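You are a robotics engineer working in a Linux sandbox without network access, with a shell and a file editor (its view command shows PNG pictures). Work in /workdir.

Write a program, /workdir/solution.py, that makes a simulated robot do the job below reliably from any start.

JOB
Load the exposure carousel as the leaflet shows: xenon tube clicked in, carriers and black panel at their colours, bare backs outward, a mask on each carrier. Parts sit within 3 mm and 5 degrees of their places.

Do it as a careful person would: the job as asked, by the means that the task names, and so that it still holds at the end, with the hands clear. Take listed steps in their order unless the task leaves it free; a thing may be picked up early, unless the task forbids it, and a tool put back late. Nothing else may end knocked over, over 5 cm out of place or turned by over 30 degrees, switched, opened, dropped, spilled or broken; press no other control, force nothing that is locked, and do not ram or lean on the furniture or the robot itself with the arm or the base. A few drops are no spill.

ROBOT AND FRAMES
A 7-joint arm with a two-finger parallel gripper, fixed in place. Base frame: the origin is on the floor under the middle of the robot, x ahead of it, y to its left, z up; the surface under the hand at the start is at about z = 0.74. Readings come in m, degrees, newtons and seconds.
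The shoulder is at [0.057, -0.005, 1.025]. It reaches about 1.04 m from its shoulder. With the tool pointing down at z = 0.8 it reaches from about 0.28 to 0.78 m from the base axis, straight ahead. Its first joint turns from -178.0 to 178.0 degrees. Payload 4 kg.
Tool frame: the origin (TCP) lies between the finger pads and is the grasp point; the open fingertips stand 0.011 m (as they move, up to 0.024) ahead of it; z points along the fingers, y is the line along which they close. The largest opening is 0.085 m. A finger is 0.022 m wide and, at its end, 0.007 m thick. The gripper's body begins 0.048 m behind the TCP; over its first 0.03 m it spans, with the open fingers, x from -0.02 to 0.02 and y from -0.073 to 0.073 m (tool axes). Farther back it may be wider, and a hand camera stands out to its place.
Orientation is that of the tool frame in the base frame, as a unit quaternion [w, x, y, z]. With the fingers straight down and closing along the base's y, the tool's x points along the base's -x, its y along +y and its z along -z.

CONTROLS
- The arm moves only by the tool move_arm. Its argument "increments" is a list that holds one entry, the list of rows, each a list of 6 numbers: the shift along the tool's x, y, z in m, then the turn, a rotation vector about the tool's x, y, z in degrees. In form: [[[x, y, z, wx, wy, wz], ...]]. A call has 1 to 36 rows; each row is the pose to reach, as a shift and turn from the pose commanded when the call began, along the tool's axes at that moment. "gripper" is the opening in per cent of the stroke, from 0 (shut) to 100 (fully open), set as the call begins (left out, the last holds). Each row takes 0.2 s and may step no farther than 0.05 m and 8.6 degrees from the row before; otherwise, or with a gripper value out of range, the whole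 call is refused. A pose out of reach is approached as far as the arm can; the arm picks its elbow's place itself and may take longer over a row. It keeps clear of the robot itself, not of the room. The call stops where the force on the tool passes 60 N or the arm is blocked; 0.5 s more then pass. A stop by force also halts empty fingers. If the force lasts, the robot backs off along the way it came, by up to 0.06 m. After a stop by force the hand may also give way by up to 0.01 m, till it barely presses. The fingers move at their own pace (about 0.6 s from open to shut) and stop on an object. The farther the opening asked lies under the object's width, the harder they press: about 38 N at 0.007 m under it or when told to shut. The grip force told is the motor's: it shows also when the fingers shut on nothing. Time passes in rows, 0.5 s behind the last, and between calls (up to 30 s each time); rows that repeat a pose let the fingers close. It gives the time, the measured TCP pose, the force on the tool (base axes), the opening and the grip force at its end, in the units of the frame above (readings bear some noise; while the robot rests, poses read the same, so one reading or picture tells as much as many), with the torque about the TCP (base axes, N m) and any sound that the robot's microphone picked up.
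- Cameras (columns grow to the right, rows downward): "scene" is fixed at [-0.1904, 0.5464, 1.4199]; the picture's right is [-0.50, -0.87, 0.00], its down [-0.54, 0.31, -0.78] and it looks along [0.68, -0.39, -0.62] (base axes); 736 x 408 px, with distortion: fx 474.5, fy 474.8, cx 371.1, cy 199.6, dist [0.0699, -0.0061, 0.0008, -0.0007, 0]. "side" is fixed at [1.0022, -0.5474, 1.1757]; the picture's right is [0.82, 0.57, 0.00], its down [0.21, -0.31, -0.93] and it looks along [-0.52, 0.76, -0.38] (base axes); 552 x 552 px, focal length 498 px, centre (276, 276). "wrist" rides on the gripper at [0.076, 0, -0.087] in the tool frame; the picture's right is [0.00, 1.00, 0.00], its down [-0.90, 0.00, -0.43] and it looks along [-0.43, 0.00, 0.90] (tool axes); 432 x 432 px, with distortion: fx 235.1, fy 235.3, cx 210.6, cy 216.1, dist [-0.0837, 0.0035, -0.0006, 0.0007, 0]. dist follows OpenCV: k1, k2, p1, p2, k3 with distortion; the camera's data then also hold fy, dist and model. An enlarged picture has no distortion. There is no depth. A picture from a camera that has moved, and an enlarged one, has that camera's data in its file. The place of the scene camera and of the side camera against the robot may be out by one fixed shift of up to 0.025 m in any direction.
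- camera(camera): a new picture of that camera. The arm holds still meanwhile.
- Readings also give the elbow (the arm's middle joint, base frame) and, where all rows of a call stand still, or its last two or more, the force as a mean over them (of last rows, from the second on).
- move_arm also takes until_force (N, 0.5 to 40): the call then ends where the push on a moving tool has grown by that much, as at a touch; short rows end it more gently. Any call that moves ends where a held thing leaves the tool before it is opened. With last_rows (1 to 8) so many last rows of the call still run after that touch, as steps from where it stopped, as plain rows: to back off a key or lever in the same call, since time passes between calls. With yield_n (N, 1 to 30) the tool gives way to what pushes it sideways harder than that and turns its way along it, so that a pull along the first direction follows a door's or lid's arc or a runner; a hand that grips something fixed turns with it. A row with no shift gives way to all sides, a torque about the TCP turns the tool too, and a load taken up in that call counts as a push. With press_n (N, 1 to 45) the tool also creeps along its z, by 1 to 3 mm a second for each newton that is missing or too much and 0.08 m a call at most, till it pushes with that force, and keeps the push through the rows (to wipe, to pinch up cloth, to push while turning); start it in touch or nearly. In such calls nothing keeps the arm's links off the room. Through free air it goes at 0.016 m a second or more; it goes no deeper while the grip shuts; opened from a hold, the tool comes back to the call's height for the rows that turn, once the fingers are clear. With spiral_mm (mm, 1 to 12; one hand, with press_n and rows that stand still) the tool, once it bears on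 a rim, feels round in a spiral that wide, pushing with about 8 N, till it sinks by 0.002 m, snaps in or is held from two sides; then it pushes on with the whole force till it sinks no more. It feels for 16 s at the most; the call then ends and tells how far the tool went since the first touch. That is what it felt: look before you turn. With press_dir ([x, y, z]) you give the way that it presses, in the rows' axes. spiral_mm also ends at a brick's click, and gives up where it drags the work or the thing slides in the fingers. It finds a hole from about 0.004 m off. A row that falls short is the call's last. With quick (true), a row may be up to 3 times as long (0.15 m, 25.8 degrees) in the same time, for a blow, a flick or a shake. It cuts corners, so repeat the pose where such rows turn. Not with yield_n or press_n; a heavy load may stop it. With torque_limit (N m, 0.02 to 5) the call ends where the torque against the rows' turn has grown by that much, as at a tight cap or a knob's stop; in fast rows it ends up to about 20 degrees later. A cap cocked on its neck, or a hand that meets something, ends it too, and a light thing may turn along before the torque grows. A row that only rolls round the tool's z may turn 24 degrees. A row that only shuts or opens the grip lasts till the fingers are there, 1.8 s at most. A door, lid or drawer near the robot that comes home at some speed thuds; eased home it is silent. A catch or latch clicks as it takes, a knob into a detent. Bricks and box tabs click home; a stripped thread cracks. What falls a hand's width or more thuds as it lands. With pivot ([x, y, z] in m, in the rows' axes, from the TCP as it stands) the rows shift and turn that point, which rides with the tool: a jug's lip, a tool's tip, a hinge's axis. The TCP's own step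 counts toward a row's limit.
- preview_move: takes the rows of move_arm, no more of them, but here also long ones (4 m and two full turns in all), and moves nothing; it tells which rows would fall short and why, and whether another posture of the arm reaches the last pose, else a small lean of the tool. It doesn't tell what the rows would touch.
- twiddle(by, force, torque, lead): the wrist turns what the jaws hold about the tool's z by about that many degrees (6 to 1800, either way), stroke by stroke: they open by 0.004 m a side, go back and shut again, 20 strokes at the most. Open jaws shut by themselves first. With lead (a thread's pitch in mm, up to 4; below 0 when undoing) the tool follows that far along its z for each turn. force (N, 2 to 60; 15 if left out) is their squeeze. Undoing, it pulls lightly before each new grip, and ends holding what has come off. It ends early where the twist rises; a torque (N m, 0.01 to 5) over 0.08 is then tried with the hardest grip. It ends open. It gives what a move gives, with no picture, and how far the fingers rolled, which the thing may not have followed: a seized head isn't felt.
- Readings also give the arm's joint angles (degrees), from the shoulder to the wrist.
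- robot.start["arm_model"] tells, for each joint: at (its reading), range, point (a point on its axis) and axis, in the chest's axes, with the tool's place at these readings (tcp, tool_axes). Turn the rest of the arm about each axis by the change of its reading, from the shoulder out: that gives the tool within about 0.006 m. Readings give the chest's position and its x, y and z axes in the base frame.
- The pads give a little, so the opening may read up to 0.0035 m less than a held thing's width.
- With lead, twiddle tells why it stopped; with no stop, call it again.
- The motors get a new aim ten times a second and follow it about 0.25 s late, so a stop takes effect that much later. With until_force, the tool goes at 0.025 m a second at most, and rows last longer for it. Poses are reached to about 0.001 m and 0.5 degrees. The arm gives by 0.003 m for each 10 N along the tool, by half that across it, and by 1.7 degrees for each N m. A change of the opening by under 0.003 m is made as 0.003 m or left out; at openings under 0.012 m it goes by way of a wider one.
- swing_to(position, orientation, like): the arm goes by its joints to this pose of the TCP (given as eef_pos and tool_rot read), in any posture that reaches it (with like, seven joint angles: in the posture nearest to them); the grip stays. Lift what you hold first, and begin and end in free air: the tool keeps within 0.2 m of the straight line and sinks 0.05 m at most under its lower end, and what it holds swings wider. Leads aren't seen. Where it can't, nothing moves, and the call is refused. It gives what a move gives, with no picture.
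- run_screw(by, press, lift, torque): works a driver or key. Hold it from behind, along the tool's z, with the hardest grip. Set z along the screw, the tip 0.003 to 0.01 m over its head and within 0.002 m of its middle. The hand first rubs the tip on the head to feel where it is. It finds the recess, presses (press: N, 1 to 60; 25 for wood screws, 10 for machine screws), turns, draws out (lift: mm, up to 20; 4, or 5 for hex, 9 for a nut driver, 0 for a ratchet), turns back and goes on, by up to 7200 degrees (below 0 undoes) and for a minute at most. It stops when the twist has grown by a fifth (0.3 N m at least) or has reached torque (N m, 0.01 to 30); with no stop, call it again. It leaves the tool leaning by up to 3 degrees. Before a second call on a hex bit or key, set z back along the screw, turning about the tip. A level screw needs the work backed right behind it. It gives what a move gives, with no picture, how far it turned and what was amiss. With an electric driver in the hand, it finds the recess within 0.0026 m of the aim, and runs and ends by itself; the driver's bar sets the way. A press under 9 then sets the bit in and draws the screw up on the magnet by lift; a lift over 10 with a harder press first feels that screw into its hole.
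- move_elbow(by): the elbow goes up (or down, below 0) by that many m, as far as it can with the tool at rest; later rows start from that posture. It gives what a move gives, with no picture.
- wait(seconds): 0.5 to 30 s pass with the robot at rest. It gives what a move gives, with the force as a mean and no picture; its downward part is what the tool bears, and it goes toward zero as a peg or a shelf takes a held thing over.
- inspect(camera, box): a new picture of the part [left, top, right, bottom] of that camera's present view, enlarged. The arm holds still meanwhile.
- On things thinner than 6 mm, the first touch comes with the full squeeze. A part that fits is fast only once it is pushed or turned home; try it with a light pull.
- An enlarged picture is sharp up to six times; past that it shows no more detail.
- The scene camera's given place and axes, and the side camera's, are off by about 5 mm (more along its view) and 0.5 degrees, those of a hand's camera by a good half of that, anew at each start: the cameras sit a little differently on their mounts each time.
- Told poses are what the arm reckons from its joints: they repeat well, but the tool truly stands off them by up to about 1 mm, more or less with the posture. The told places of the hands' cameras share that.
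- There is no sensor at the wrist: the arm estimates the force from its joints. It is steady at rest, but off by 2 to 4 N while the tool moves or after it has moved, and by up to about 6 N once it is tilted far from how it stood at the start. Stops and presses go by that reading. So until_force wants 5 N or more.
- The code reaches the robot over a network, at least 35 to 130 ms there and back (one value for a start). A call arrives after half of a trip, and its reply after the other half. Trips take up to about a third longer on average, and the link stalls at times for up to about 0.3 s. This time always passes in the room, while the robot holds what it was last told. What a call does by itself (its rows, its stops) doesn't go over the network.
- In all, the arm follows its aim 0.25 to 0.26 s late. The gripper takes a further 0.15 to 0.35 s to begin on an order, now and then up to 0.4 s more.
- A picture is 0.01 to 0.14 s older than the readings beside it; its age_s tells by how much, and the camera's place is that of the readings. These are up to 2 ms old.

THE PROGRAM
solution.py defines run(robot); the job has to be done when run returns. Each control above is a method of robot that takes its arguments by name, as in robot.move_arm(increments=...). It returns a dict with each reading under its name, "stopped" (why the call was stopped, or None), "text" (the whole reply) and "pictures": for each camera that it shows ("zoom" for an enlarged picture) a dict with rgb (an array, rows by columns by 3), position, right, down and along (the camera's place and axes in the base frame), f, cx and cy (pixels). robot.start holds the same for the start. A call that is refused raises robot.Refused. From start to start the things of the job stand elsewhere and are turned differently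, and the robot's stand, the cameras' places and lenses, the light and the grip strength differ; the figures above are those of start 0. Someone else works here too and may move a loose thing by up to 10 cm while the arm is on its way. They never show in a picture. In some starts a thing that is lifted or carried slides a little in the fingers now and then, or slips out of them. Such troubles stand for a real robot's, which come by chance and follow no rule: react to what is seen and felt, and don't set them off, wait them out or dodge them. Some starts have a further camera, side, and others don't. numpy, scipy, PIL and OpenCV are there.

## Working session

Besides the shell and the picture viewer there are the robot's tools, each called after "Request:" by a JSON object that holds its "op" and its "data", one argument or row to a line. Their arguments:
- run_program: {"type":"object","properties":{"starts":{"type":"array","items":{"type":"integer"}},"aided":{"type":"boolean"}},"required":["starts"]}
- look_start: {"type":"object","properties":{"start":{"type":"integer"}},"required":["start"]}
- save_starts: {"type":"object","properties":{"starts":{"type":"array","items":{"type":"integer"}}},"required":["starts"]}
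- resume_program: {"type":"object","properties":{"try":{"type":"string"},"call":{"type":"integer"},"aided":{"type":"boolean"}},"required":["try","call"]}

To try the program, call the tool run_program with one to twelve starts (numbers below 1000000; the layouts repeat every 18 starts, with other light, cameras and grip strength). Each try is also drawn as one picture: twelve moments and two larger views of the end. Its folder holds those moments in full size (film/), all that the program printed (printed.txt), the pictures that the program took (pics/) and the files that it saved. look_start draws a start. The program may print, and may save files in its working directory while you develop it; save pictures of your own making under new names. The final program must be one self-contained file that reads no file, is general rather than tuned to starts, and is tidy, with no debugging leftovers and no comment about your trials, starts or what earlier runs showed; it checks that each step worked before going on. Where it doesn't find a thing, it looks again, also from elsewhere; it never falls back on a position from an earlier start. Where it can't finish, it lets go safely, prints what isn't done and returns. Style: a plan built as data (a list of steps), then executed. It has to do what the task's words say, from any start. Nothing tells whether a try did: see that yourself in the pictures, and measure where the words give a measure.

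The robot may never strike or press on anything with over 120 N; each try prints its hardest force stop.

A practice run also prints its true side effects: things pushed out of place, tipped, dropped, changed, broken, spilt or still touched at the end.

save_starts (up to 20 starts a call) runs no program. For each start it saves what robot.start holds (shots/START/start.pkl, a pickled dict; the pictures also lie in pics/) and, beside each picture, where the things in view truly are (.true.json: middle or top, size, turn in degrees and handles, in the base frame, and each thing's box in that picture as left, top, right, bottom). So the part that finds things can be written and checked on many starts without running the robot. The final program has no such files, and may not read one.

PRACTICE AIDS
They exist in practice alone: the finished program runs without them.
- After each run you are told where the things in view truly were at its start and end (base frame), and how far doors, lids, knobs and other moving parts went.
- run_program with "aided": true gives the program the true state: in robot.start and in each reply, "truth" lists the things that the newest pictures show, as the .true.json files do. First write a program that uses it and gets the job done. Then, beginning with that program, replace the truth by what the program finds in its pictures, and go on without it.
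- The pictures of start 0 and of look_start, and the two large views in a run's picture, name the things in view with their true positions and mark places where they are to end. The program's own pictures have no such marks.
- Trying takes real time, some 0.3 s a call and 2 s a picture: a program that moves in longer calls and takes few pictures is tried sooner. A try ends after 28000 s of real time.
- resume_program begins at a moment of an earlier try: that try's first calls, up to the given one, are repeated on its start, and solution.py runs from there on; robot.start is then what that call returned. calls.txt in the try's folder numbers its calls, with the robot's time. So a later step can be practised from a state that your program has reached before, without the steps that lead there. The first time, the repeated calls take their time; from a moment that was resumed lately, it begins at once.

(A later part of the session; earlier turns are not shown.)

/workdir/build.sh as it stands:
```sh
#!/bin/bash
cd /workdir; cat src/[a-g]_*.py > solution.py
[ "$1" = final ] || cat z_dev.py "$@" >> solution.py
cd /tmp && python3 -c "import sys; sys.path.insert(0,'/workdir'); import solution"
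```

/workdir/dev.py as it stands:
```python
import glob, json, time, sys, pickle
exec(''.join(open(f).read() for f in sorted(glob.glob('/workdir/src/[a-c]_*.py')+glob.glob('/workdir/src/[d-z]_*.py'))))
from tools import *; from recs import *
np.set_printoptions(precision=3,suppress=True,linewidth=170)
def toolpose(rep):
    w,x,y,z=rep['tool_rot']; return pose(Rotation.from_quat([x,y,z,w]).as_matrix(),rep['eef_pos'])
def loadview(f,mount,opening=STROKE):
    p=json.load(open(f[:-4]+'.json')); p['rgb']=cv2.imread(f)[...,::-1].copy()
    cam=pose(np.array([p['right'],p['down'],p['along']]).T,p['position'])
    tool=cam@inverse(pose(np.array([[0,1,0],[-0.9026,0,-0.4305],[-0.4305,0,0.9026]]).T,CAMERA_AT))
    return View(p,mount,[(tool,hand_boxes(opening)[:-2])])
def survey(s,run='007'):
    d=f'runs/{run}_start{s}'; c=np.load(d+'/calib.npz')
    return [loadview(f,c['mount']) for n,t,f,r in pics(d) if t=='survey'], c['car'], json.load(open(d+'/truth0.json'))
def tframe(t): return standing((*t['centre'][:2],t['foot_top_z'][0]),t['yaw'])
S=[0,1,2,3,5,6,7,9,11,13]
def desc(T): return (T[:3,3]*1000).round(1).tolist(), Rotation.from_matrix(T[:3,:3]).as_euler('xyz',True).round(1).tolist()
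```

```bash
cd /workdir && cat src/g_*.py z_dev.py x_hook.py
```

```text
# ---------------------------------------------------------------- the hand camera

class Camera:
    """Takes enlarged pictures of chosen points."""

    def __init__(self, robot, arm):
        self.robot, self.arm = robot, arm
        self.lens = robot.start["pictures"]["wrist"]
        self.size = self.lens["rgb"].shape[0]
        self.mount = np.eye(4)

    def pixels(self, tool, points):
        """Where points show in the whole picture, and how far off they are."""
        local = (carry(inverse(tool), points) - CAMERA_AT) @ CAMERA_AXES.T
        flat = np.clip(local[:, :2] / np.maximum(local[:, 2:], 1e-3), -1.3, 1.3)
        bent = flat * (1 + self.lens["dist"][0] * np.sum(flat ** 2, axis=1, keepdims=True))
        return bent * self.lens["f"] + [self.lens["cx"], self.lens["cy"]], local[:, 2]

    def zoom(self, box):
        picture = self.robot.inspect(camera="wrist", box=[int(edge) for edge in box])["pictures"]["zoom"]
        return View(picture, self.mount, [(self.arm.tool, hand_boxes(self.arm.opening)[:-2])])

    def look(self, points, margin):
        pixels, depths = self.pixels(self.arm.tool, points)
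        half = np.ptp(pixels, axis=0).max() / 2 + margin / max(depths.min(), 0.05) * self.lens["f"]
        half = np.clip(half, self.size / 12, self.size / 2)
        middle = np.clip((pixels.min(axis=0) + pixels.max(axis=0)) / 2, half, self.size - half)
        return self.zoom(np.r_[middle - half, middle + half])

    def pose_at(self, eye, yaw, tilt):
        """The tool's pose that brings the camera to eye, or as near to it as the arm safely can."""
        turned = pointing_down(yaw, tilt)
        return self.arm.raised(shift(*eye - turned[:3, :3] @ CAMERA_AT) @ turned, TRAVEL_Z)

    def look_from(self, eye, points, margin):
        """Bring the camera to eye, turned in the handiest way that shows the points, and look."""
        def cost(tool):
            pixels = self.pixels(tool, points)[0] / self.size
            blind = np.mean(((pixels < 0.04) | (pixels > (0.96, 0.62))).any(axis=1))
            return (20 * blind + 60 * length(carry(tool, CAMERA_AT) - eye) + min(self.arm.strain(tool), 50)
                    + angle_between(tool[:3, 0], self.arm.tool[:3, 0]) / 90 + slant(tool) / 30)

        self.arm.travel(min((self.pose_at(eye, yaw, tilt) for yaw in range(0, 360, 20) for tilt in (0, 12, 24)), key=cost))
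        return self.look(points, margin)

    def look_round(self, spot, radius):
        """Four pictures, from four sides, of the bench round a spot."""
        azimuth, rim = bearing(spot - self.arm.shoulder), circle(radius, TABLE_Z + 0.02, 12, spot)[:, :3]
        return [self.look_from([*(spot + 0.1 * heading(azimuth + side))[:2], TABLE_Z + 0.34], rim, 0.0)
                for side in (45, 135, 225, 315)]

    def overlook(self, azimuth, radius, height=0.5):
        """A wide picture from high above, that far out from the shoulder."""
        eye = [*(self.arm.shoulder + radius * heading(azimuth))[:2], TABLE_Z + height]
        self.arm.travel(self.pose_at(eye, azimuth, 25), TABLE_Z + 0.3)
        return self.zoom(np.array([0.17, 0.0, 0.83, 0.66]) * self.size)


# ---------------------------------------------------------------- the job

CALIBRATION = [  # the camera's yaw, height, setback and sidestep, and the tool's tilt
    (-120, 0.27, 0.02, 0.0, 0), (-120, 0.38, 0.10, 0.05, 0), (-40, 0.27, -0.03, 0.0, 25), (-40, 0.26, 0.09, -0.04, 0),
    (40, 0.38, 0.03, 0.0, 10), (40, 0.26, 0.08, 0.04, 0), (120, 0.27, 0.02, 0.0, 0), (120, 0.30, 0.10, -0.05, 0)]
SURVEYS = [  # azimuth from the carousel and distance from the shoulder
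    [(42, 0.38), (30, 0.50), (18, 0.36), (5, 0.50), (-8, 0.36), (-20, 0.52), (-31, 0.36), (-43, 0.48)],
    [(-55, 0.40), (-36, 0.56), (-20, 0.30), (-10, 0.58), (8, 0.30), (22, 0.58), (34, 0.30), (52, 0.48)]]
NUDGES = [[(0, 0)], [(0, 0), (0, 1.2), (0, -1.2)], [(1.5, 0), (-1.5, 0), (0, 2.2), (0, -2.2), (2.8, 0), (-2.8, 0)]]
TRIES = 8


class Job:
    def __init__(self, robot):
        self.robot, self.arm = robot, Arm(robot)
        self.camera, self.bench = Camera(robot, self.arm), Bench(self.arm)
        self.held = None        # the pose of the held part in the tool's frame
        self.dismissed = []     # names and places of things that a close look did not bear out

    # -------- getting to know the bench

    def find_carousel(self):
        scene = self.robot.start["pictures"]["scene"]
        aim = scene["position"] + scene["along"] * (TABLE_Z - scene["position"][2]) / scene["along"][2]
        for offset, radius in product((0, -22, 22, -44, 44, -66, 66), (0.42, 0.55)):
            view = self.camera.overlook(bearing(aim - self.arm.shoulder) + offset, radius)
            carousel = spot_carousel([view], TABLE_Z + PLATE)
            if carousel is not None and self.measure_carousel(carousel):
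                return
        raise Trouble("the carousel is not in sight")

    def measure_carousel(self, carousel):
        """Look at it from all round; that also shows how the camera sits on the hand."""
        centre, views = carousel[:3, 3], []
        for yaw, height, setback, sidestep, tilt in CALIBRATION:
            yaw += bearing(centre - self.arm.shoulder)
            eye = centre + height * UP + setback * heading(yaw) + sidestep * heading(yaw + 90)
            self.arm.travel(self.camera.pose_at(eye, yaw, tilt))
            self.robot.wait(seconds=0.5)
            views.append(self.camera.look(carry(carousel, round_shell(PLATE_RADIUS, 0)), 0.01))
        carousel, mount, agreed = calibrate(views, carousel)
        labels, mismatch = name_colours([colour_at(views, carry(carousel, label_points(i))) for i in range(7)])
        if agreed < 0.7 or mismatch > 0.6:
            return False
        self.bench.carousel, self.bench.labels, self.camera.mount = carousel, labels, mount
        return True

    def find_rack(self, views):
        """Find the rack by its coloured carriers; the black panel and the tube have the other places."""
        bench, level = self.bench, TABLE_Z + PLATE
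        found = {name: seek_standing(Evidence(views, name), CARRIER, bench.carousel[:3, 3], 0.6, level)[:1] for name in HUES}
        found = {name: best[0][1] for name, best in found.items() if best and best[0][0] > 0.5}
        bench.rack = fit_rack(list(found.values()))
        if bench.rack is None:
            return False
        pockets = bench.pockets()
        for name, frame in found.items():
            gaps = [length(pocket[:3, 3] - frame[:3, 3]) for pocket in pockets]
            if min(gaps) < 0.015:
                bench.loose(name)[0].frame = pockets.pop(int(np.argmin(gaps)))
        black = Evidence(views, "black").match(HEAD_STENCIL, np.array(pockets))
        bench.loose("black")[0].frame = pockets[black.argmax()]
        bench.loose("tube")[0].frame = bench.rack @ shift(*RACK_TUBE)
        bench.sure_ground += [*carry(bench.rack, lattice(*RACK_HALF, 1)), bench.carousel[:3, 3]]
        return True

    def take_stock(self, names, near=None):
        """Look the bench over until the loose parts of those names are found; near is where one got lost."""
        bench, views = self.bench, []
        azimuth = bearing(bench.carousel[:3, 3] - self.arm.shoulder)
        for survey in SURVEYS:
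            views += [self.camera.overlook(azimuth + offset, radius) for offset, radius in survey]
            if bench.rack is None and not self.find_rack(views):
                continue
            for name in dict.fromkeys(part.name for part in bench.loose()):
                self.locate(name, views)
            if all(part.frame is not None for part in bench.loose() if part.name in names):
                return
        if bench.rack is None:
            raise Trouble("the rack is not in sight")

    def locate(self, name, views):
        """Bring the poses of the loose parts of one name up to date."""
        bench, kind = self.bench, KINDS[name]
        if kind in (TUBE, CARRIER):
            return
        evidence = Evidence(views, name)
        for part in bench.loose(name):
            if part.frame is not None:
                frames, scores = climb(lambda f: evidence.match(kind.stencil, f), part.frame[None].copy(), kind.pivot, SLIDE / 2)
                part.frame = frames[0] if scores[0] > 0.4 else None
        if all(part.frame is not None for part in bench.loose(name)):
            return
        for score, frame in seek_standing(evidence, kind, bench.carousel[:3, 3], 0.55, TABLE_Z):
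            missing = [part for part in bench.loose(name) if part.frame is None]
            middle = carry(frame, (0, 0, kind.height / 2))
            taken = [part.middle() for part in bench.parts if part.frame is not None]
            taken += [place for other, place in self.dismissed if other == name]
            if (missing and score > (0.35 if kind is CYLINDER else 0.5) and not bench.on_fixture(middle, 0.005)
                    and all(length(middle - place) > 0.025 for place in taken)):
                missing[0].frame = frame
                bench.sure_ground.append(middle)

    # -------- taking a part

    def examine(self, grip):
        """Measure the part from close by, with the hand already turned for the grip."""
        arm, part, kind = self.arm, grip.part, grip.part.kind
        search = ways(0.009, 0.009, yaw=23 if kind is COVER else 0 if kind.round else 10)
        views, support = [], 0.0
        for over in (True, False):
            tool, shell = part.frame @ grip.hold, part.shell()
            tool = shift(z=shell[:, 2].max() + 0.018 - lowest(tool, grip.width)) @ tool
            if over:
                tool = shift(*0.7 * (part.middle() - carry(tool, CAMERA_AT))[:2]) @ tool
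            arm.travel(arm.raised(tool, TRAVEL_Z if over else 0))
            views.append(self.camera.look(shell[shell[:, 2] > shell[:, 2].max() - 0.04], 0.015 if over else 0.008))
            frame, support = fit_edges(views, kind.outline, part.frame, search, ways(z=0.0005))
            if support > 0.3:
                part.frame = frame
        if support <= 0.3:
            self.dismissed.append((part.name, part.middle()))
            part.frame = None
            raise Trouble("it is not where it was seen")

    def pick(self, grip):
        arm, part = self.arm, grip.part
        tool = part.frame @ grip.hold
        above = shift(z=part.shell()[:, 2].max() + 0.004 - lowest(tool, grip.width)) @ tool
        arm.open(grip.opening)
        arm.line(above)
        arm.settle(above)
        if not arm.line(tool, 0.005, until_force=8) and arm.tool[2, 3] > tool[2, 3] + 0.003:
            raise Trouble("something is in the way of the fingers")
        arm.settle(tool)
        if not arm.close_on(grip.width):
            arm.open(grip.opening)
            raise Trouble("the fingers did not close on it")
        self.held, arm.sounds = inverse(grip.hold), ""

    # -------- setting it down

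    def bring(self, part, tool):
        """Carry the held part to a pose of the tool, no higher than the things on the way call for."""
        arm, tool = self.arm, self.arm.raised(tool, 0)
        turned = arm.turning(tool)[0]
        body = np.vstack([hand_points(arm.opening), carry(self.held, part.kind.shell)])
        body = np.vstack([body @ turned(share).T for share in np.linspace(0, 1, 7)])
        corners = self.bench.route(part, body, arm.aim[:3, 3], tool[:3, 3])
        arm.rise(corners[0, 2])
        corners[0] = arm.aim[:3, 3]
        if not (arm.thread(corners, tool) and arm.line(tool, 0.02)):
            raise Trouble("the arm did not get there with it")

    def measure_hold(self, grip, views):
        """Find how the part sits in the fingers, taking it to have slid no more than the views call for."""
        kind = grip.part.kind
        pads = standing((0, 0, kind.height - kind.depth + PAD), grip.side)
        fits = [fit_edges(views, kind.outline, self.arm.tool @ self.held, ways(x=x, z=z, pitch=pitch, about=pads),
                          ways(y=0.001, z=0.0005 * (not z), roll=0.5, pitch=0.5 * (not pitch), yaw=1, about=pads))
                for x, z, pitch in ((0.0015, 0, 0), (0.0015, 0.01, 0), (0.006, 0.01, 5))]
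        frame, support = fits[np.argmax([support - 0.06 * i for i, (_, support) in enumerate(fits)])]
        if support > 0.35:
            self.held = inverse(self.arm.tool) @ frame

    def take_aim(self, move):
        """Look at the held part and at its guide. Returns the pose to go for."""
        arm, place, kind = self.arm, move.place, move.grip.part.kind
        shell = carry(arm.tool @ self.held, kind.shell)
        mouth = carry(shift(z=place.mouth) @ place.frame, kind.shell[kind.shell[:, 2] < 0.001])
        views = [self.camera.look(shell, 0.008),
                 self.camera.look(np.vstack([shell[shell[:, 2] < shell[:, 2].min() + 0.005], mouth]), 0.012)]
        self.measure_hold(move.grip, views)
        if place.guide is None:
            return place.frame
        outline, base = place.guide
        views[1].blockers.append((arm.tool @ self.held, kind.box))
        seen, support = fit_edges(views[1:], outline, base, ways(0.003, 0.003, yaw=2 * (kind is MASK)))
        return seen @ inverse(base) @ place.frame if support > 0.35 else place.frame

    def lower(self, goal, height, step, force=7):
        """Lower the held part to that height over goal, or until it touches. Returns the height it got to."""
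        arm = self.arm
        arm.line(shift(z=height + goal[2, 3] - (arm.aim @ self.held)[2, 3]) @ arm.aim, step, until_force=force)
        return (arm.tool @ self.held)[2, 3] - goal[2, 3]

    def enter(self, goal, move):
        """Try to get the part into its guide and down. If it does not go, draw it out again."""
        arm, mouth = self.arm, move.place.mouth
        entry = shift(z=mouth + 0.004) @ goal @ inverse(self.held)
        arm.line(shift(z=0.005) @ entry)
        arm.line(entry)
        arm.settle(entry, self.held[:3, 3])
        height = self.lower(goal, max(mouth - 0.016, -0.003), 0.002)
        for force in (7, 14):
            if move.release + 0.004 < height < mouth - 0.006:
                height = self.lower(goal, move.release or -0.003, 0.003, force)
        if height < move.release + 0.004 or not move.place.guide:
            return True
        arm.line(entry, 0.01)
        return False

    def put(self, move):
        """Carry the held part to its place, set it in and let go."""
        arm, place, part = self.arm, move.place, move.grip.part
        watch = shift(z=place.mouth + 0.025) @ place.frame @ inverse(self.held)
        if part.kind is MASK and place.final:
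            watch = shift(*-0.05 * heading(bearing(watch[:3, 0]))) @ watch
        self.bring(part, watch)
        for nudges in NUDGES:
            goal = self.take_aim(move)
            if any(self.enter(goal @ shift(x / 1000, y / 1000), move) for x, y in nudges):
                break
            arm.line(arm.raised(watch, 0))
        else:
            raise Trouble("it does not go into its guide")
        if part.kind is TUBE and place.final:
            self.click_in(goal)
        arm.open(move.grip.width + RELEASE_GAP)
        part.frame, self.held = goal, None
        arm.rise(TRAVEL_Z)

    def click_in(self, goal):
        """Push the tube home: first by the grip, then with shut fingers on its cap."""
        arm = self.arm

        def clicked():
            return "snap" in arm.sounds or "click" in arm.sounds

        for force in (14, 22):
            if not clicked():
                self.lower(goal, -0.012, 0.001, force)
        if clicked():
            return
        cap = goal[:3, 3] + TUBE.height * UP
        press = shift(*cap + (fingertip(0) + 0.005) * UP) @ pointing_down(bearing(arm.tool[:3, 0]))
        arm.open(2 * TUBE.half[0] + RELEASE_GAP)
        arm.rise(press[2, 3] + 0.01)
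        arm.line(press)
        arm.open(0)
        arm.settle(press)
        arm.line(shift(z=-0.025) @ arm.aim, 0.001, until_force=32)
        for force in (38, 45):
            if not clicked():
                arm.run_rows([arm.aim] * 6, press_n=force)
        arm.rise(press[2, 3] + 0.01)
        if not clicked():
            raise Trouble("the tube did not click")

    def sits_right(self, part):
        """Look, from a second side if need be, whether the part is at its seat."""
        kind, seat = part.kind, part.frame
        outward = bearing(seat[:3, 3] - self.bench.carousel[:3, 3]) if not kind.round else bearing(self.arm.tool[:3, 0])
        for sidestep in (0, 50):
            eye = seat[:3, 3] + 0.07 * heading(outward + sidestep)
            view = self.camera.look_from([*eye[:2], TABLE_Z + 0.28], part.shell(), 0.008)
            frame, support = fit_edges([view], kind.outline, seat, ways(0.003, 0.003, yaw=23 * (kind is COVER)), ways(z=0.0005))
            if support > 0.3 and length(frame[:3, 3] - seat[:3, 3]) < 0.003:
                return True
        return False

    # -------- the steps

    def put_back(self, grip):
        """Empty the hand: a part that is still held goes to a stand, or else is lowered until it touches."""
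        arm, part = self.arm, grip.part
        try:
            move = arm.holding and self.bench.best_move([grip], self.bench.stands(part))
            if move:
                self.put(move)
        except Trouble:
            part.frame = None
        try:
            if arm.holding:
                part.frame = None
                self.bring(part, shift(*self.bench.free_spots(part)[0] + 0.15 * UP) @ pose(arm.tool[:3, :3]))
                arm.line(shift(z=-0.16) @ arm.aim, 0.004, until_force=7)
        except Slipped:
            pass
        if arm.squeeze > 3:
            arm.open(arm.opening + RELEASE_GAP)
        self.held = None
        arm.rise(TRAVEL_Z)

    def perform(self, step):
        """Bring one part to its seat; after a mishap, look again and go on from what is there."""
        for _ in range(TRIES):
            if all(part.frame is None for part in self.bench.loose(step.part)):
                self.take_stock([step.part])
            if all(part.frame is None for part in self.bench.loose(step.part)):
                raise Trouble(f"the {step.part} is not in sight")
            move = self.bench.next_move(step)
            part = move.grip.part
            part.frame = part.frame @ move.grip.flip
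            try:
                self.arm.open(STROKE)
                self.examine(move.grip)
                self.pick(move.grip)
                self.put(move)
                if not move.place.final:
                    continue
                if self.sits_right(part):
                    part.placed = True
                    return
                part.frame = None
                raise Trouble("it is not at its seat")
            except Trouble as trouble:
                print(f"{step}: {trouble}; looking again")
                if isinstance(trouble, Slipped):
                    part.frame = None
                self.put_back(move.grip)
                self.take_stock([step.part])
        raise Trouble("too many tries")


def make_plan(bench):
    """The leaflet's steps; the slots are filled from the far side toward the rack, which keeps the way clear."""
    def nearness(colour):
        return -length(bench.slot(colour)[:3, 3] - bench.rack[:3, 3])

    return [Step("tube", mouth=SOCKET_TOP),
            Step("cylinder", mouth=RING_TOP),
            Step("cover", seat=CYLINDER.height - COVER.height / 2, mouth=CYLINDER.height),
            *[Step(colour, colour, mouth=SLOT_TOP) for colour in sorted(COLOURS, key=nearness)],
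            *[Step("mask", colour, seat=SLOT_TOP, mouth=CARRIER.height) for colour in HUES]]


def run(robot):
    job, plan = Job(robot), ["find the carousel and the parts, and load them"]
    try:
        job.find_carousel()
        job.take_stock(KINDS)
        plan = make_plan(job.bench)
        while plan:
            job.perform(plan[0])
            plan.pop(0)
        print("The carousel is loaded.")
    except (Trouble, robot.Refused) as trouble:
        print(f"Stopped: {trouble}. Not done: {'; '.join(map(str, plan))}.")
    job.arm.rise(TRAVEL_Z + 0.08)


import json, time, functools, traceback
LOG=open('log.txt','w')
def desc(T): return None if T is None else ((T[:3,3]*1000).round(1).tolist(), Rotation.from_matrix(T[:3,:3]).as_euler('xyz',True).round(1).tolist())
def log(*a):
    print(*[np.round(x,4).tolist() if isinstance(x,np.ndarray) else (round(float(x),4) if isinstance(x,float) else x) for x in a],file=LOG,flush=True)
TAG=[]; ST={}
class Rec:
    def __init__(s,r): s.r=r; s.start=r.start; s.Refused=r.Refused; s.n=0; s.truth=r.start.get('truth'); s.f=open('rec.jsonl','w'); json.dump(s.truth,open('truth0.json','w'))
    def __getattr__(s,name):
        def call(**kw):
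            t=time.time(); s.n+=1
            try: rep=getattr(s.r,name)(**kw)
            except s.Refused as e: log('REFUSED',s.n,name,str(e)[:400]); s.n-=1; raise
            if name=='move_elbow' and not ST.get('el'): ST['el']=1; log('ELBOW',rep['text'][:300])
            if rep.get('truth'): s.truth=rep['truth']
            extra={k:v for k,v in rep.items() if k not in('text','truth','pictures','chest position','chest axes','elbow')}
            J=ST.get('job'); state=None
            if name=='inspect' and J: state=dict(tool=J.arm.tool,opening=J.arm.opening,held=J.held,mount=J.camera.mount,car=J.bench.carousel,rack=J.bench.rack,labels=J.bench.labels,parts=[(p.name,p.frame,p.placed) for p in J.bench.parts])
            s.f.write(json.dumps(dict(n=s.n,name=name,tag='/'.join(TAG),kw=kw if name!='move_arm' else None,rep=extra,state=state,truth=rep.get('truth') if name=='inspect' else None),default=lambda o:np.asarray(o).tolist())+'\n'); s.f.flush()
            if name!='inspect':
                odd={k:(v[:60] if isinstance(v,str) else v) for k,v in extra.items() if k not in('time','eef_pos','tool_rot','wrist_force','moment','grip_width','gripper_force','joint angles','mean force',"joints allow a turn about the tool's z of") and v is not None and not k.startswith('stopped in')}
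                log('    ',s.n,name[:5],len(kw.get('increments',[[]])[0]),{k:round(v,1) for k,v in kw.items() if k not in('increments','position','orientation','like')} or '',rep.get('time'),rep.get('eef_pos'),rep.get('wrist_force'),rep.get('grip_width'),rep.get('gripper_force'),[round(j) for j in rep.get('joint angles',[])],odd or '')
            return rep
        return call
def truth_of(part):
    T=ST['rec'].truth
    if not T or part.frame is None: return ''
    key={'mask':'cover mask','cover':'filter cover','cylinder':'filter cyl','tube':'xenon'}.get(part.name,part.name)
    T=[t for t in T if t['name'].startswith(key)]
    if not T: return 'unseen'
    t=min(T,key=lambda t:length(np.array(t['centre'])-part.middle()))
    return 'TRUE-EST %s yaw %s/%.1f tilt %s'%(((np.array(t['centre'])-part.middle())*1000).round(1).tolist(),t['yaw'],bearing(part.frame[:3,0]),t['tilt'])
def trace(cls,name,before=None,after=None):
    f=getattr(cls,name)
    @functools.wraps(f)
    def g(self,*a,**k):
        TAG.append(name if name!='perform' else str(a[0]).replace(' to the ','>').replace(' slot','')); t=time.process_time()
        try:
            if before: log(name,ST['rec'].n,*before(self,*a,**k))
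            r=f(self,*a,**k)
            if after: log(name,ST['rec'].n,'->',*after(self,r,*a,**k),'cpu %.1f'%(time.process_time()-t))
            return r
        except Trouble as e:
            if not getattr(e,'told',0): log('!!',ST['rec'].n,'/'.join(TAG),e); e.told=1
            raise
        finally: TAG.pop()
    setattr(cls,name,g)
trace(Job,'perform',before=lambda J,s:['=====',s])
trace(Job,'measure_carousel',after=lambda J,r,c:[r,desc(J.bench.carousel),desc(J.camera.mount)])
trace(Job,'take_stock',after=lambda J,r,*a,**k:[[(p.name,None) for p in J.bench.loose() if p.frame is None],[(p.name,desc(p.frame)) for p in J.bench.loose() if p.frame is not None and not p.upright()]])
trace(Bench,'next_move',after=lambda B,m,s:['cost %.1f+%.1f'%(m.grip.cost,m.cost-m.grip.cost),'side',m.grip.side,'slant %.0f/%.0f'%(slant(m.grip.part.frame@m.grip.flip@m.grip.hold),slant(m.place.frame@m.grip.hold)),'open',m.grip.opening,'rel',m.release,'final' if m.place.final else ('STAGE',desc(m.place.frame)),'from',desc(m.grip.part.frame)[0]])
trace(Job,'examine',after=lambda J,r,g:[truth_of(g.part)])
for n in ('pick','put','take_aim','put_back','click_in','measure_hold'): trace(Job,n)
trace(Job,'enter',after=lambda J,r,*a:[r])
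trace(Job,'lower',after=lambda J,r,*a:[r])
trace(Job,'sits_right',after=lambda J,r,p:[r,truth_of(p)])
_fit=fit_edges
def fit_edges(views,outline,frame,*a,**k):
    f,s=_fit(views,outline,frame,*a,**k); log('  fit',ST['rec'].n,TAG[-1],round(s,2),*desc(inverse(frame)@f)); return f,s
_init=Job.__init__
def _i(self,robot): _init(self,robot); ST['job']=self
Job.__init__=_i
_run=run
def run(robot):
    ST['rec']=Rec(robot)
    try: _run(ST['rec'])
    except Exception: log('CRASH',traceback.format_exc()); raise

DROP={'at':None}
_rr=Arm.run_rows
def _run_rows(self,poses,**o):
    if self.holding and DROP['at'] is not None and not o:
        prev=self.aim
        for i,p in enumerate(poses):
            DROP['at']-=length(p[:3,3]-prev[:3,3]); prev=p
            if DROP['at']<0:
                DROP['at']=None; log('FORCED DROP',desc(p)[0])
                if i>1: _rr(self,poses[:i-1])
                return _rr(self,poses[max(i-1,0):i+3],gripper=100*(self.opening+0.005)/STROKE)
    return _rr(self,poses,**o)
Arm.run_rows=_run_rows
```

```bash
cd /workdir && ./build.sh && cat t10.py && timeout 550 python3 t10.py 2>&1 | tail -40
```

```text
from dev import *
class R: pass
for s in S[:]:
    V,car,T=survey(s); r=R(); r.start=load(s); J=Job(r); B=J.bench; B.carousel=car
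    B.labels=eval([l for l in open(f'runs/007_start{s}/log.txt') if l.startswith('[')][0].split(']')[0]+']')
    t=time.time(); ok=J.find_rack(V)
    for n in ('cylinder','cover','mask'): J.locate(n,V)
    print(s,ok,[p.name for p in B.parts if p.frame is None],round(time.time()-t,1),end=' '); t=time.time()
    for st in make_plan(B):
      for k in range(3):
        try: m=B.next_move(st)
        except Trouble as e: print('FAIL',st,end=' '); break
        p=m.grip.part; print('%s:%.0f/%d/%.0f%s'%(st.part[:3],m.cost,m.grip.side,slant(p.frame@m.grip.flip@m.grip.hold),'' if m.place.final else '*')+('r%d'%(m.release*1000) if m.release else ''),end=' ')
        p.frame=m.place.frame; p.placed=m.place.final
        if p.placed: break
    print(round(time.time()-t,1))
0 True [] 5.4 tub:0/120/0 cyl:3/0/23 cov:3/0/8 gre:4/90/0 blu:6/90/0 yel:6/90/0 pur:6/90/0 red:8/90/0 ora:3/90/0 bla:4/90/0 mas:5/0/0r36 mas:5/180/0r36 mas:5/180/0r36 mas:5/0/0r36 mas:6/180/0r36 mas:18/270/15r47 4.2
1 True [] 5.5 tub:0/0/0 cyl:0/240/0 cov:1/300/0 gre:4/90/0 blu:6/90/0 yel:6/90/0 pur:6/90/0 red:9/90/0 ora:3/90/0 bla:4/90/8 mas:5/180/0r36 mas:5/180/0r36 mas:5/0/0r36 mas:5/0/0r36 mas:6/0/0r36 mas:9/0/15r41 6.3
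2 True [] 5.5 tub:0/90/0 cyl:0/0/0 cov:5/0/23 gre:7/90/23 yel:6/90/0 blu:3/90/0 red:12/90/8 pur:3/90/0 bla:5/90/0 ora:6/90/15 mas:5/0/0r36 mas:5/0/0r36 mas:5/0/0r36 mas:5/0/0r36 mas:5/0/0r36 mas:9/180/15r41 4.0
3 True [] 5.5 tub:0/120/0 cyl:2/0/15 cov:5/30/23 gre:4/90/0 blu:6/90/0 yel:6/90/0 pur:6/90/0 red:8/90/0 ora:3/90/0 bla:4/90/0 mas:6/180/0r36 mas:6/0/0r36 mas:6/0/0r36 mas:6/0/0r36 mas:6/0/0r36 mas:7/180/8r36 3.3
5 True [] 5.5 tub:0/60/0 cyl:0/60/0 cov:1/120/0 gre:4/90/0 yel:6/90/0 blu:3/90/0 red:9/90/0 pur:3/90/0 bla:4/90/15 ora:3/90/0 mas:5/0/0r36 mas:5/0/0r36 mas:5/0/0r36 mas:5/180/0r36 mas:5/180/0r36 mas:11/0/0r36 4.3
6 True [] 5.4 tub:0/120/0 cyl:0/0/0 cov:5/0/23 gre:5/90/8 yel:6/90/0 blu:4/90/0 red:9/90/0 pur:3/90/0 bla:4/90/0 ora:3/90/0 mas:5/0/0r36 mas:5/180/0r36 mas:5/180/0r36 mas:6/0/0r36 mas:12/0/23r41 mas:12/0/23r41 3.8
7 True [] 5.1 tub:0/90/0 cyl:0/90/0 cov:1/300/0 gre:4/90/0 blu:6/90/0 yel:6/90/0 pur:6/90/0 red:10/90/0 ora:3/90/0 bla:3/90/0 mas:5/180/0r36 mas:5/180/0r36 mas:5/0/0r36 mas:5/0/0r36 mas:5/0/0r36 mas:9/0/15r41 5.9
9 True [] 5.7 tub:0/120/0 cyl:0/120/0 cov:4/330/15 gre:6/90/15 yel:6/90/0 blu:3/90/0 red:11/90/8 pur:3/90/0 bla:5/90/0 ora:5/90/8 mas:5/0/0r36 mas:5/180/0r36 mas:5/180/0r36 mas:5/0/0r36 mas:8/0/8r36 mas:9/0/15r41 4.6
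11 True [] 5.9 tub:0/120/0 cyl:0/120/0 cov:2/0/8 gre:4/90/0 blu:6/90/0 yel:6/90/0 pur:6/90/0 red:9/90/0 ora:3/90/0 bla:4/90/15 mas:5/0/0r36 mas:5/180/0r36 mas:5/180/0r36 mas:5/0/0r36 mas:5/180/0r36 mas:5/0/0r36 5.0
13 True [] 5.6 tub:0/0/0 cyl:0/0/0 cov:1/30/0 yel:4/90/0 gre:11/90/23 red:13/90/15 blu:3/90/0 bla:5/90/8 pur:6/90/15 ora:6/90/15 mas:5/180/0r36 mas:5/0/0r36 mas:5/180/0r36 mas:5/0/0r36 mas:5/180/0r36 mas:8/0/0r36 4.3
```

View /workdir/start0/pics/000_scene.png

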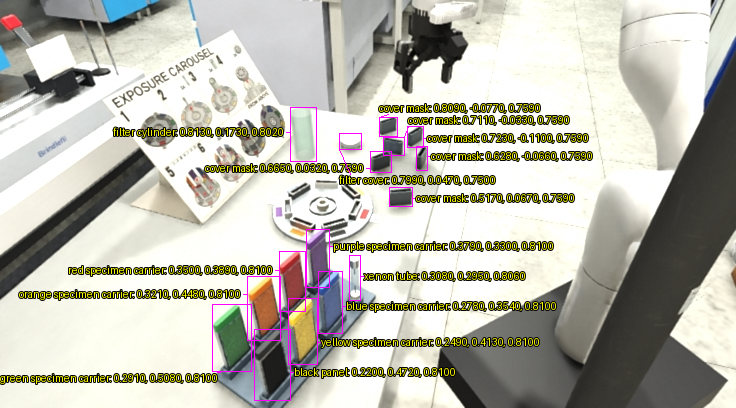

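Request:
{"op": "run_program", "data": {
  "starts": [0,2,3,4,5,6],
  "aided": true
}}

```text
start 0: the program ran to its end; ended at 280 s after 226 calls; force stops 0; side effects: none; picture: runs/011_start0/film.png
truly, at the start (base frame, m): red specimen carrier middle [0.35, 0.389, 0.81], turned -64.0 degrees; cover mask middle [0.665, 0.032, 0.759], turned 93.0 degrees; yellow specimen carrier middle [0.249, 0.413, 0.81], turned -64.0 degrees; cover mask middle [0.628, -0.066, 0.759], turned -52.0 degrees; green specimen carrier middle [0.291, 0.508, 0.81], turned -64.0 degrees; cover mask middle [0.723, -0.11, 0.759], turned -71.0 degrees; blue specimen carrier middle [0.278, 0.354, 0.81], turned -64.0 degrees; cover mask middle [0.517, 0.067, 0.759], turned 69.0 degrees; purple specimen carrier middle [0.379, 0.33, 0.81], turned -64.0 degrees; cover mask middle [0.711, -0.033, 0.759], turned 40.0 degrees; orange specimen carrier middle [0.321, 0.448, 0.81], turned -64.0 degrees; cover mask middle [0.809, -0.077, 0.759], turned -87.0 degrees; black panel middle [0.22, 0.472, 0.81], turned -64.0 degrees; filter cylinder middle [0.813, 0.173, 0.802], turned -89.0 degrees; filter cover middle [0.799, 0.047, 0.75], turned 139.0 degrees; xenon tube middle [0.308, 0.295, 0.806], turned -64.0 degrees
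truly, at the end (base frame, m): red specimen carrier middle [0.35, 0.389, 0.81], turned -64.0 degrees; cover mask middle [0.665, 0.032, 0.759], turned 93.0 degrees; yellow specimen carrier middle [0.249, 0.413, 0.81], turned -64.0 degrees; cover mask middle [0.628, -0.066, 0.759], turned -52.0 degrees; green specimen carrier middle [0.312, 0.506, 0.82], turned -68.0 degrees; cover mask middle [0.723, -0.11, 0.759], turned -71.0 degrees; blue specimen carrier middle [0.278, 0.354, 0.81], turned -64.0 degrees; cover mask middle [0.517, 0.067, 0.759], turned 69.0 degrees; purple specimen carrier middle [0.379, 0.33, 0.81], turned -64.0 degrees; cover mask middle [0.711, -0.033, 0.759], turned 40.0 degrees; orange specimen carrier middle [0.321, 0.448, 0.81], turned -64.0 degrees; cover mask middle [0.809, -0.077, 0.759], turned -87.0 degrees; black panel middle [0.22, 0.472, 0.81], turned -64.0 degrees; filter cylinder middle [0.583, 0.23, 0.812], turned -179.0 degrees; filter cover middle [0.584, 0.231, 0.877], turned -176.0 degrees; xenon tube middle [0.583, 0.23, 0.806], turned -80.0 degrees
green to the green slot: it slipped out of the fingers; looking again
Stopped: the green is not in sight. Not done: green to the green slot; blue to the blue slot; yellow to the yellow slot; purple to the purple slot; red to the red slot; orange to the orange slot; black to the black slot; mask to the red slot; mask to the orange slot; mask to the yellow slot; mask to the green slot; mask to the blue slot; mask to the purple slot.

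start 2: the program ran to its end; ended at 445 s after 364 calls; force stops 0; side effects: none; picture: runs/011_start2/film.png
truly, at the start (base frame, m): red specimen carrier middle [0.351, 0.624, 0.81], turned -49.0 degrees; cover mask middle [0.498, 0.169, 0.759], turned -44.0 degrees; yellow specimen carrier middle [0.247, 0.622, 0.81], turned -49.0 degrees; cover mask middle [0.597, 0.117, 0.759], turned -141.0 degrees; green specimen carrier middle [0.265, 0.724, 0.81], turned -49.0 degrees; cover mask middle [0.661, 0.046, 0.759], turned -136.0 degrees; blue specimen carrier middle [0.29, 0.572, 0.81], turned -49.0 degrees; cover mask middle [0.369, 0.265, 0.759], turned 169.0 degrees; purple specimen carrier middle [0.394, 0.574, 0.81], turned -49.0 degrees; cover mask middle [0.431, 0.204, 0.759], turned -126.0 degrees; orange specimen carrier middle [0.308, 0.674, 0.81], turned -49.0 degrees; cover mask middle [0.761, 0.18, 0.759], turned -43.0 degrees; black panel middle [0.204, 0.672, 0.81], turned -49.0 degrees; filter cylinder middle [0.645, 0.28, 0.802], turned 1.0 degrees; filter cover middle [0.798, 0.262, 0.75], turned 108.0 degrees; xenon tube middle [0.333, 0.522, 0.806], turned -49.0 degrees
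truly, at the end (base frame, m): red specimen carrier middle [0.259, 0.565, 0.765], turned -73.0 degrees; cover mask middle [0.498, 0.169, 0.759], turned -44.0 degrees; yellow specimen carrier middle [0.486, 0.331, 0.81], turned -174.0 degrees; cover mask middle [0.597, 0.117, 0.759], turned -141.0 degrees; green specimen carrier middle [0.541, 0.366, 0.81], turned -122.0 degrees; cover mask middle [0.661, 0.046, 0.759], turned -136.0 degrees; blue specimen carrier middle [0.549, 0.432, 0.81], turned -71.0 degrees; cover mask middle [0.369, 0.265, 0.759], turned 169.0 degrees; purple specimen carrier middle [0.394, 0.574, 0.81], turned -49.0 degrees; cover mask middle [0.431, 0.204, 0.759], turned -126.0 degrees; orange specimen carrier middle [0.308, 0.674, 0.81], turned -49.0 degrees; cover mask middle [0.761, 0.18, 0.759], turned -43.0 degrees; black panel middle [0.204, 0.672, 0.81], turned -49.0 degrees; filter cylinder middle [0.478, 0.406, 0.812], turned -150.0 degrees; filter cover middle [0.478, 0.407, 0.877], turned 71.0 degrees; xenon tube middle [0.477, 0.407, 0.806], turned -140.0 degrees
cylinder to the centre: it slipped out of the fingers; looking again
red to the red slot: it slipped out of the fingers; looking again
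Stopped: the red is not in sight. Not done: red to the red slot; purple to the purple slot; black to the black slot; orange to the orange slot; mask to the red slot; mask to the orange slot; mask to the yellow slot; mask to the green slot; mask to the blue slot; mask to the purple slot.

start 3: the program ran to its end; ended at 834 s after 701 calls; force stops 0; side effects: fade mask is still touched; picture: runs/011_start3/film.png
truly, at the start (base frame, m): red specimen carrier middle [0.333, 0.411, 0.81], turned -21.0 degrees; cover mask middle [0.597, 0.047, 0.759], turned 140.0 degrees; yellow specimen carrier middle [0.243, 0.359, 0.81], turned -21.0 degrees; cover mask middle [0.673, -0.103, 0.759], turned -158.0 degrees; green specimen carrier middle [0.21, 0.457, 0.81], turned -21.0 degrees; cover mask middle [0.734, -0.152, 0.759], turned 173.0 degrees; blue specimen carrier middle [0.305, 0.336, 0.81], turned -21.0 degrees; cover mask middle [0.54, 0.028, 0.759], turned 90.0 degrees; purple specimen carrier middle [0.395, 0.388, 0.81], turned -21.0 degrees; cover mask middle [0.731, -0.005, 0.759], turned 8.0 degrees; orange specimen carrier middle [0.271, 0.434, 0.81], turned -21.0 degrees; cover mask middle [0.779, -0.105, 0.759], turned 126.0 degrees; black panel middle [0.181, 0.382, 0.81], turned -21.0 degrees; filter cylinder middle [0.762, 0.189, 0.802], turned -36.0 degrees; filter cover middle [0.844, -0.058, 0.75], turned -138.0 degrees; xenon tube middle [0.367, 0.313, 0.806], turned -21.0 degrees
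truly, at the end (base frame, m): red specimen carrier middle [0.53, 0.176, 0.81], turned 134.0 degrees; cover mask middle [0.591, 0.155, 0.785], turned -174.0 degrees; yellow specimen carrier middle [0.591, 0.155, 0.81], turned -174.0 degrees; cover mask middle [0.531, 0.176, 0.785], turned -46.0 degrees; green specimen carrier middle [0.648, 0.19, 0.81], turned -121.0 degrees; cover mask middle [0.655, 0.254, 0.785], turned 108.0 degrees; blue specimen carrier middle [0.655, 0.255, 0.81], turned -72.0 degrees; cover mask middle [0.543, 0.294, 0.785], turned -148.0 degrees; purple specimen carrier middle [0.609, 0.302, 0.81], turned -19.0 degrees; cover mask middle [0.648, 0.189, 0.785], turned 59.0 degrees; orange specimen carrier middle [0.543, 0.294, 0.81], turned 32.0 degrees; cover mask middle [0.174, 0.446, 1.089], turned -104.0 degrees; black panel middle [0.508, 0.238, 0.81], turned 83.0 degrees; filter cylinder middle [0.583, 0.23, 0.812], turned -124.0 degrees; filter cover middle [0.582, 0.23, 0.877], turned -57.0 degrees; xenon tube middle [0.583, 0.23, 0.806], turned 168.0 degrees
cover to the centre: the fingers did not close on it; looking again
mask to the purple slot: it slipped out of the fingers; looking again
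Stopped: the mask is not in sight. Not done: mask to the purple slot.

start 4: the program ran to its end; ended at 316 s after 304 calls; force stops 0; side effects: none; picture: runs/011_start4/film.png
truly, at the start (base frame, m): red specimen carrier middle [0.349, 0.649, 0.81], turned -38.0 degrees; cover mask middle [0.457, 0.11, 0.759], turned 132.0 degrees; yellow specimen carrier middle [0.248, 0.627, 0.81], turned -38.0 degrees; cover mask middle [0.521, 0.08, 0.759], turned 100.0 degrees; green specimen carrier middle [0.245, 0.731, 0.81], turned -38.0 degrees; cover mask middle [0.537, -0.002, 0.759], turned -4.0 degrees; blue specimen carrier middle [0.299, 0.586, 0.81], turned -38.0 degrees; cover mask middle [0.594, 0.249, 0.759], turned 141.0 degrees; purple specimen carrier middle [0.401, 0.609, 0.81], turned -38.0 degrees; cover mask middle [0.61, 0.155, 0.759], turned 39.0 degrees; orange specimen carrier middle [0.297, 0.69, 0.81], turned -38.0 degrees; cover mask middle [0.677, 0.103, 0.759], turned -147.0 degrees; black panel middle [0.196, 0.668, 0.81], turned -38.0 degrees; filter cylinder middle [0.412, 0.198, 0.802], turned -152.0 degrees; filter cover middle [0.733, 0.257, 0.75], turned 155.0 degrees; xenon tube middle [0.351, 0.546, 0.806], turned -38.0 degrees
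truly, at the end (base frame, m): red specimen carrier middle [0.349, 0.649, 0.81], turned -38.0 degrees; cover mask middle [0.457, 0.11, 0.759], turned 132.0 degrees; yellow specimen carrier middle [0.247, 0.627, 0.81], turned -38.0 degrees; cover mask middle [0.521, 0.08, 0.759], turned 100.0 degrees; green specimen carrier middle [0.245, 0.731, 0.81], turned -38.0 degrees; cover mask middle [0.537, -0.002, 0.759], turned -4.0 degrees; blue specimen carrier middle [0.299, 0.586, 0.81], turned -38.0 degrees; cover mask middle [0.594, 0.249, 0.759], turned 141.0 degrees; purple specimen carrier middle [0.401, 0.609, 0.81], turned -38.0 degrees; cover mask middle [0.61, 0.155, 0.759], turned 39.0 degrees; orange specimen carrier middle [0.297, 0.69, 0.81], turned -38.0 degrees; cover mask middle [0.677, 0.103, 0.759], turned -147.0 degrees; black panel middle [0.196, 0.668, 0.81], turned -38.0 degrees; filter cylinder middle [0.412, 0.198, 0.802], turned -152.0 degrees; filter cover middle [0.733, 0.257, 0.75], turned 155.0 degrees; xenon tube middle [0.278, 0.414, 0.748], turned 41.0 degrees
tube to the centre: it does not go into its guide; looking again
Stopped: the tube is not in sight. Not done: tube to the centre; cylinder to the centre; cover to the centre; yellow to the yellow slot; green to the green slot; red to the red slot; blue to the blue slot; black to the black slot; purple to the purple slot; orange to the orange slot; mask to the red slot; mask to the orange slot; mask to the yellow slot; mask to the green slot; mask to the blue slot; mask to the purple slot.

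start 5: the program ran to its end; ended at 365 s after 301 calls; force stops 0; side effects: none; picture: runs/011_start5/film.png
truly, at the start (base frame, m): red specimen carrier middle [0.354, 0.492, 0.81], turned -53.0 degrees; cover mask middle [0.5, 0.101, 0.759], turned -58.0 degrees; yellow specimen carrier middle [0.251, 0.496, 0.81], turned -53.0 degrees; cover mask middle [0.622, -0.065, 0.759], turned -99.0 degrees; green specimen carrier middle [0.274, 0.597, 0.81], turned -53.0 degrees; cover mask middle [0.72, 0.032, 0.759], turned -111.0 degrees; blue specimen carrier middle [0.291, 0.443, 0.81], turned -53.0 degrees; cover mask middle [0.591, 0.078, 0.759], turned -24.0 degrees; purple specimen carrier middle [0.394, 0.44, 0.81], turned -53.0 degrees; cover mask middle [0.766, 0.139, 0.759], turned 106.0 degrees; orange specimen carrier middle [0.314, 0.544, 0.81], turned -53.0 degrees; cover mask middle [0.686, -0.1, 0.759], turned -37.0 degrees; black panel middle [0.211, 0.548, 0.81], turned -53.0 degrees; filter cylinder middle [0.518, 0.418, 0.802], turned -167.0 degrees; filter cover middle [0.691, 0.185, 0.75], turned -3.0 degrees; xenon tube middle [0.331, 0.391, 0.806], turned -53.0 degrees
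truly, at the end (base frame, m): red specimen carrier middle [0.354, 0.492, 0.81], turned -53.0 degrees; cover mask middle [0.5, 0.101, 0.759], turned -58.0 degrees; yellow specimen carrier middle [0.557, 0.19, 0.81], turned -174.0 degrees; cover mask middle [0.622, -0.065, 0.759], turned -99.0 degrees; green specimen carrier middle [0.612, 0.225, 0.81], turned -122.0 degrees; cover mask middle [0.72, 0.032, 0.759], turned -111.0 degrees; blue specimen carrier middle [0.291, 0.443, 0.81], turned -51.0 degrees; cover mask middle [0.591, 0.078, 0.759], turned -24.0 degrees; purple specimen carrier middle [0.395, 0.44, 0.81], turned -53.0 degrees; cover mask middle [0.766, 0.139, 0.759], turned 106.0 degrees; orange specimen carrier middle [0.314, 0.544, 0.81], turned -53.0 degrees; cover mask middle [0.686, -0.1, 0.759], turned -37.0 degrees; black panel middle [0.211, 0.548, 0.81], turned -53.0 degrees; filter cylinder middle [0.548, 0.265, 0.812], turned 48.0 degrees; filter cover middle [0.549, 0.265, 0.877], turned -139.0 degrees; xenon tube middle [0.548, 0.265, 0.806], turned -139.0 degrees
blue to the blue slot: it slipped out of the fingers; looking again
Stopped: the blue is not in sight. Not done: blue to the blue slot; red to the red slot; purple to the purple slot; black to the black slot; orange to the orange slot; mask to the red slot; mask to the orange slot; mask to the yellow slot; mask to the green slot; mask to the blue slot; mask to the purple slot.

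start 6: the program ran to its end; ended at 718 s after 589 calls; force stops 0; side effects: none; picture: runs/011_start6/film.png
truly, at the start (base frame, m): red specimen carrier middle [0.439, 0.495, 0.81], turned -60.0 degrees; cover mask middle [0.61, 0.094, 0.759], turned 40.0 degrees; yellow specimen carrier middle [0.336, 0.513, 0.81], turned -60.0 degrees; cover mask middle [0.614, 0.004, 0.759], turned 129.0 degrees; green specimen carrier middle [0.373, 0.61, 0.81], turned -60.0 degrees; cover mask middle [0.841, -0.078, 0.759], turned 47.0 degrees; blue specimen carrier middle [0.369, 0.456, 0.81], turned -60.0 degrees; cover mask middle [0.742, 0.161, 0.759], turned 96.0 degrees; purple specimen carrier middle [0.471, 0.438, 0.81], turned -60.0 degrees; cover mask middle [0.804, 0.1, 0.759], turned 65.0 degrees; orange specimen carrier middle [0.406, 0.552, 0.81], turned -60.0 degrees; cover mask middle [0.713, 0.048, 0.759], turned -56.0 degrees; black panel middle [0.304, 0.57, 0.81], turned -60.0 degrees; filter cylinder middle [0.695, -0.042, 0.802], turned 6.0 degrees; filter cover middle [0.862, 0.001, 0.75], turned 42.0 degrees; xenon tube middle [0.401, 0.398, 0.806], turned -60.0 degrees
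truly, at the end (base frame, m): red specimen carrier middle [0.564, 0.211, 0.81], turned 135.0 degrees; cover mask middle [0.578, 0.329, 0.785], turned 32.0 degrees; yellow specimen carrier middle [0.627, 0.189, 0.81], turned -174.0 degrees; cover mask middle [0.565, 0.212, 0.785], turned 135.0 degrees; green specimen carrier middle [0.683, 0.225, 0.81], turned -123.0 degrees; cover mask middle [0.644, 0.337, 0.785], turned -20.0 degrees; blue specimen carrier middle [0.69, 0.291, 0.81], turned -71.0 degrees; cover mask middle [0.684, 0.225, 0.785], turned 57.0 degrees; purple specimen carrier middle [0.644, 0.337, 0.81], turned -20.0 degrees; cover mask middle [0.69, 0.291, 0.785], turned 109.0 degrees; orange specimen carrier middle [0.578, 0.33, 0.81], turned 32.0 degrees; cover mask middle [0.626, 0.188, 0.785], turned 6.0 degrees; black panel middle [0.544, 0.274, 0.81], turned 84.0 degrees; filter cylinder middle [0.619, 0.265, 0.812], turned 7.0 degrees; filter cover middle [0.618, 0.266, 0.877], turned 77.0 degrees; xenon tube middle [0.619, 0.265, 0.806], turned 169.0 degrees
The carousel is loaded.
```

```bash
cd /workdir && for s in 0 2 3 4 5 6; do echo "== $s"; grep -n '!!\|REFUSED\|CRASH' runs/011_start$s/log.txt | cut -c1-220; done; echo; grep -v '^     ' runs/011_start4/log.txt | cut -c1-200 | head -60
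```

```text
== 0
183:!! 159 green>green/put it slipped out of the fingers
221:!! 226 green>green the green is not in sight
== 2
101:!! 93 cylinder>centre/put it slipped out of the fingers
340:!! 296 red>red/put it slipped out of the fingers
379:!! 364 red>red the red is not in sight
== 3
146:!! 129 cover>centre/pick the fingers did not close on it
753:!! 631 mask>purple/put it slipped out of the fingers
794:!! 701 mask>purple the mask is not in sight
== 4
180:!! 155 tube>centre/put it does not go into its guide
282:!! 230 tube>centre/put_back/put it does not go into its guide
327:!! 304 tube>centre the tube is not in sight
== 5
275:!! 234 blue>blue/put it slipped out of the fingers
313:!! 301 blue>blue the blue is not in sight
== 6

ELBOW time: 2.4
eef_pos: [0.4508, 0.0268, 1.0609]
tool_rot: [0.001, 0.001, 1.0, 0.001]
wrist_force: [1.4, -0.5, -1.1]
moment: [0.03, 0.25, 0.04]
grip_width: 0.0852
gripper_force: 0.0
joint angles: [140.4, -15.6, 127.5, 92.1, 12.5, 78.4, 165.5]
elbow: [0.153, -0.0569, 1.431]
out of reach, approached as far
measure_carousel 30 -> True ([442.8, 371.5, 750.0], [0.0, 0.0, -70.8]) ([-0.7, 1.6, -3.4], [-0.0, 0.1, 0.2]) cpu 0.8
take_stock 47 -> [] [] cpu 5.7
perform 47 ===== tube to the centre
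next_move 47 -> cost 0.0+0.0 side 120 slant 0/0 open 0.032 rel 0.0 final from [352.3, 546.7, 750.0] cpu 0.3
  fit 50 examine 0.81 [0.3, -0.7, -0.0] [0.0, 0.0, 0.0]
  fit 53 examine 0.76 [0.1, 0.0, 0.2] [0.0, 0.0, 0.0]
examine 53 -> TRUE-EST [-1.2, 0.0, -0.2] yaw -38.0/-38.2 tilt 0 cpu 0.2
  fit 68 measure_hold 0.34 [0.4, -0.8, 0.0] [0.1, 0.0, 0.0]
  fit 68 measure_hold 0.37 [-0.7, 0.5, 4.1] [-0.1, 0.2, -0.0]
  fit 68 measure_hold 0.53 [-2.8, 5.4, 2.7] [3.3, 1.7, 0.0]
  fit 68 take_aim 0.92 [0.1, -0.4, 0.0] [0.0, 0.0, 0.0]
lower 75 -> 0.0322 cpu 0.0
enter 76 -> False cpu 0.0
  fit 79 measure_hold 0.44 [0.0, -1.0, -0.0] [-0.2, 0.0, -0.0]
  fit 79 measure_hold 0.44 [-1.3, 1.9, 2.7] [-0.0, -0.1, 0.0]
  fit 79 measure_hold 0.48 [-1.6, 2.4, 11.3] [-2.4, -1.1, 0.0]
  fit 79 take_aim 0.92 [-0.1, 0.1, 0.0] [0.0, 0.0, 0.0]
lower 86 -> 0.0324 cpu 0.0
enter 87 -> False cpu 0.0
lower 94 -> 0.0322 cpu 0.0
enter 95 -> False cpu 0.0
lower 102 -> 0.0326 cpu 0.0
enter 103 -> False cpu 0.0
  fit 106 measure_hold 0.47 [-0.7, 1.0, 0.0] [0.3, 0.0, 0.0]
  fit 106 measure_hold 0.46 [-0.8, 1.4, 1.0] [0.1, -0.0, -0.0]
  fit 106 measure_hold 0.49 [0.1, -0.5, -7.2] [2.2, 1.2, 0.0]
  fit 106 take_aim 0.92 [-0.1, -0.2, 0.0] [0.0, 0.0, 0.0]
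lower 113 -> 0.0322 cpu 0.0
enter 114 -> False cpu 0.0
lower 121 -> 0.0325 cpu 0.0
enter 122 -> False cpu 0.0
lower 129 -> 0.0321 cpu 0.0
enter 130 -> False cpu 0.0
lower 137 -> 0.0324 cpu 0.0
enter 138 -> False cpu 0.0
lower 145 -> 0.0326 cpu 0.0
enter 146 -> False cpu 0.0
lower 153 -> 0.0323 cpu 0.0
enter 154 -> False cpu 0.0
!! 155 tube>centre/put it does not go into its guide
  fit 159 measure_hold 0.31 [-0.4, 0.8, 0.0] [0.2, -0.0, -0.0]
  fit 159 measure_hold 0.27 [0.3, -0.4, 5.9] [0.1, -0.1, -0.0]
  fit 159 measure_hold 0.45 [7.2, -13.0, -11.3] [-4.8, -2.6, 0.1]
  fit 159 take_aim 0.67 [-2.0, -0.8, 0.0] [0.0, 0.0, 0.0]
lower 166 -> 0.0208 cpu 0.0
enter 167 -> False cpu 0.0
  fit 170 measure_hold 0.37 [-0.9, 2.3, -0.0] [-0.0, 0.1, 0.0]
  fit 170 measure_hold 0.38 [-0.9, 2.3, -0.2] [0.0, 0.1, 0.0]
  fit 170 measure_hold 0.44 [0.2, -0.8, 6.2] [-3.8, -2.0, 0.1]
  fit 170 take_aim 0.72 [-2.2, -0.7, 0.0] [0.0, 0.0, 0.0]
```

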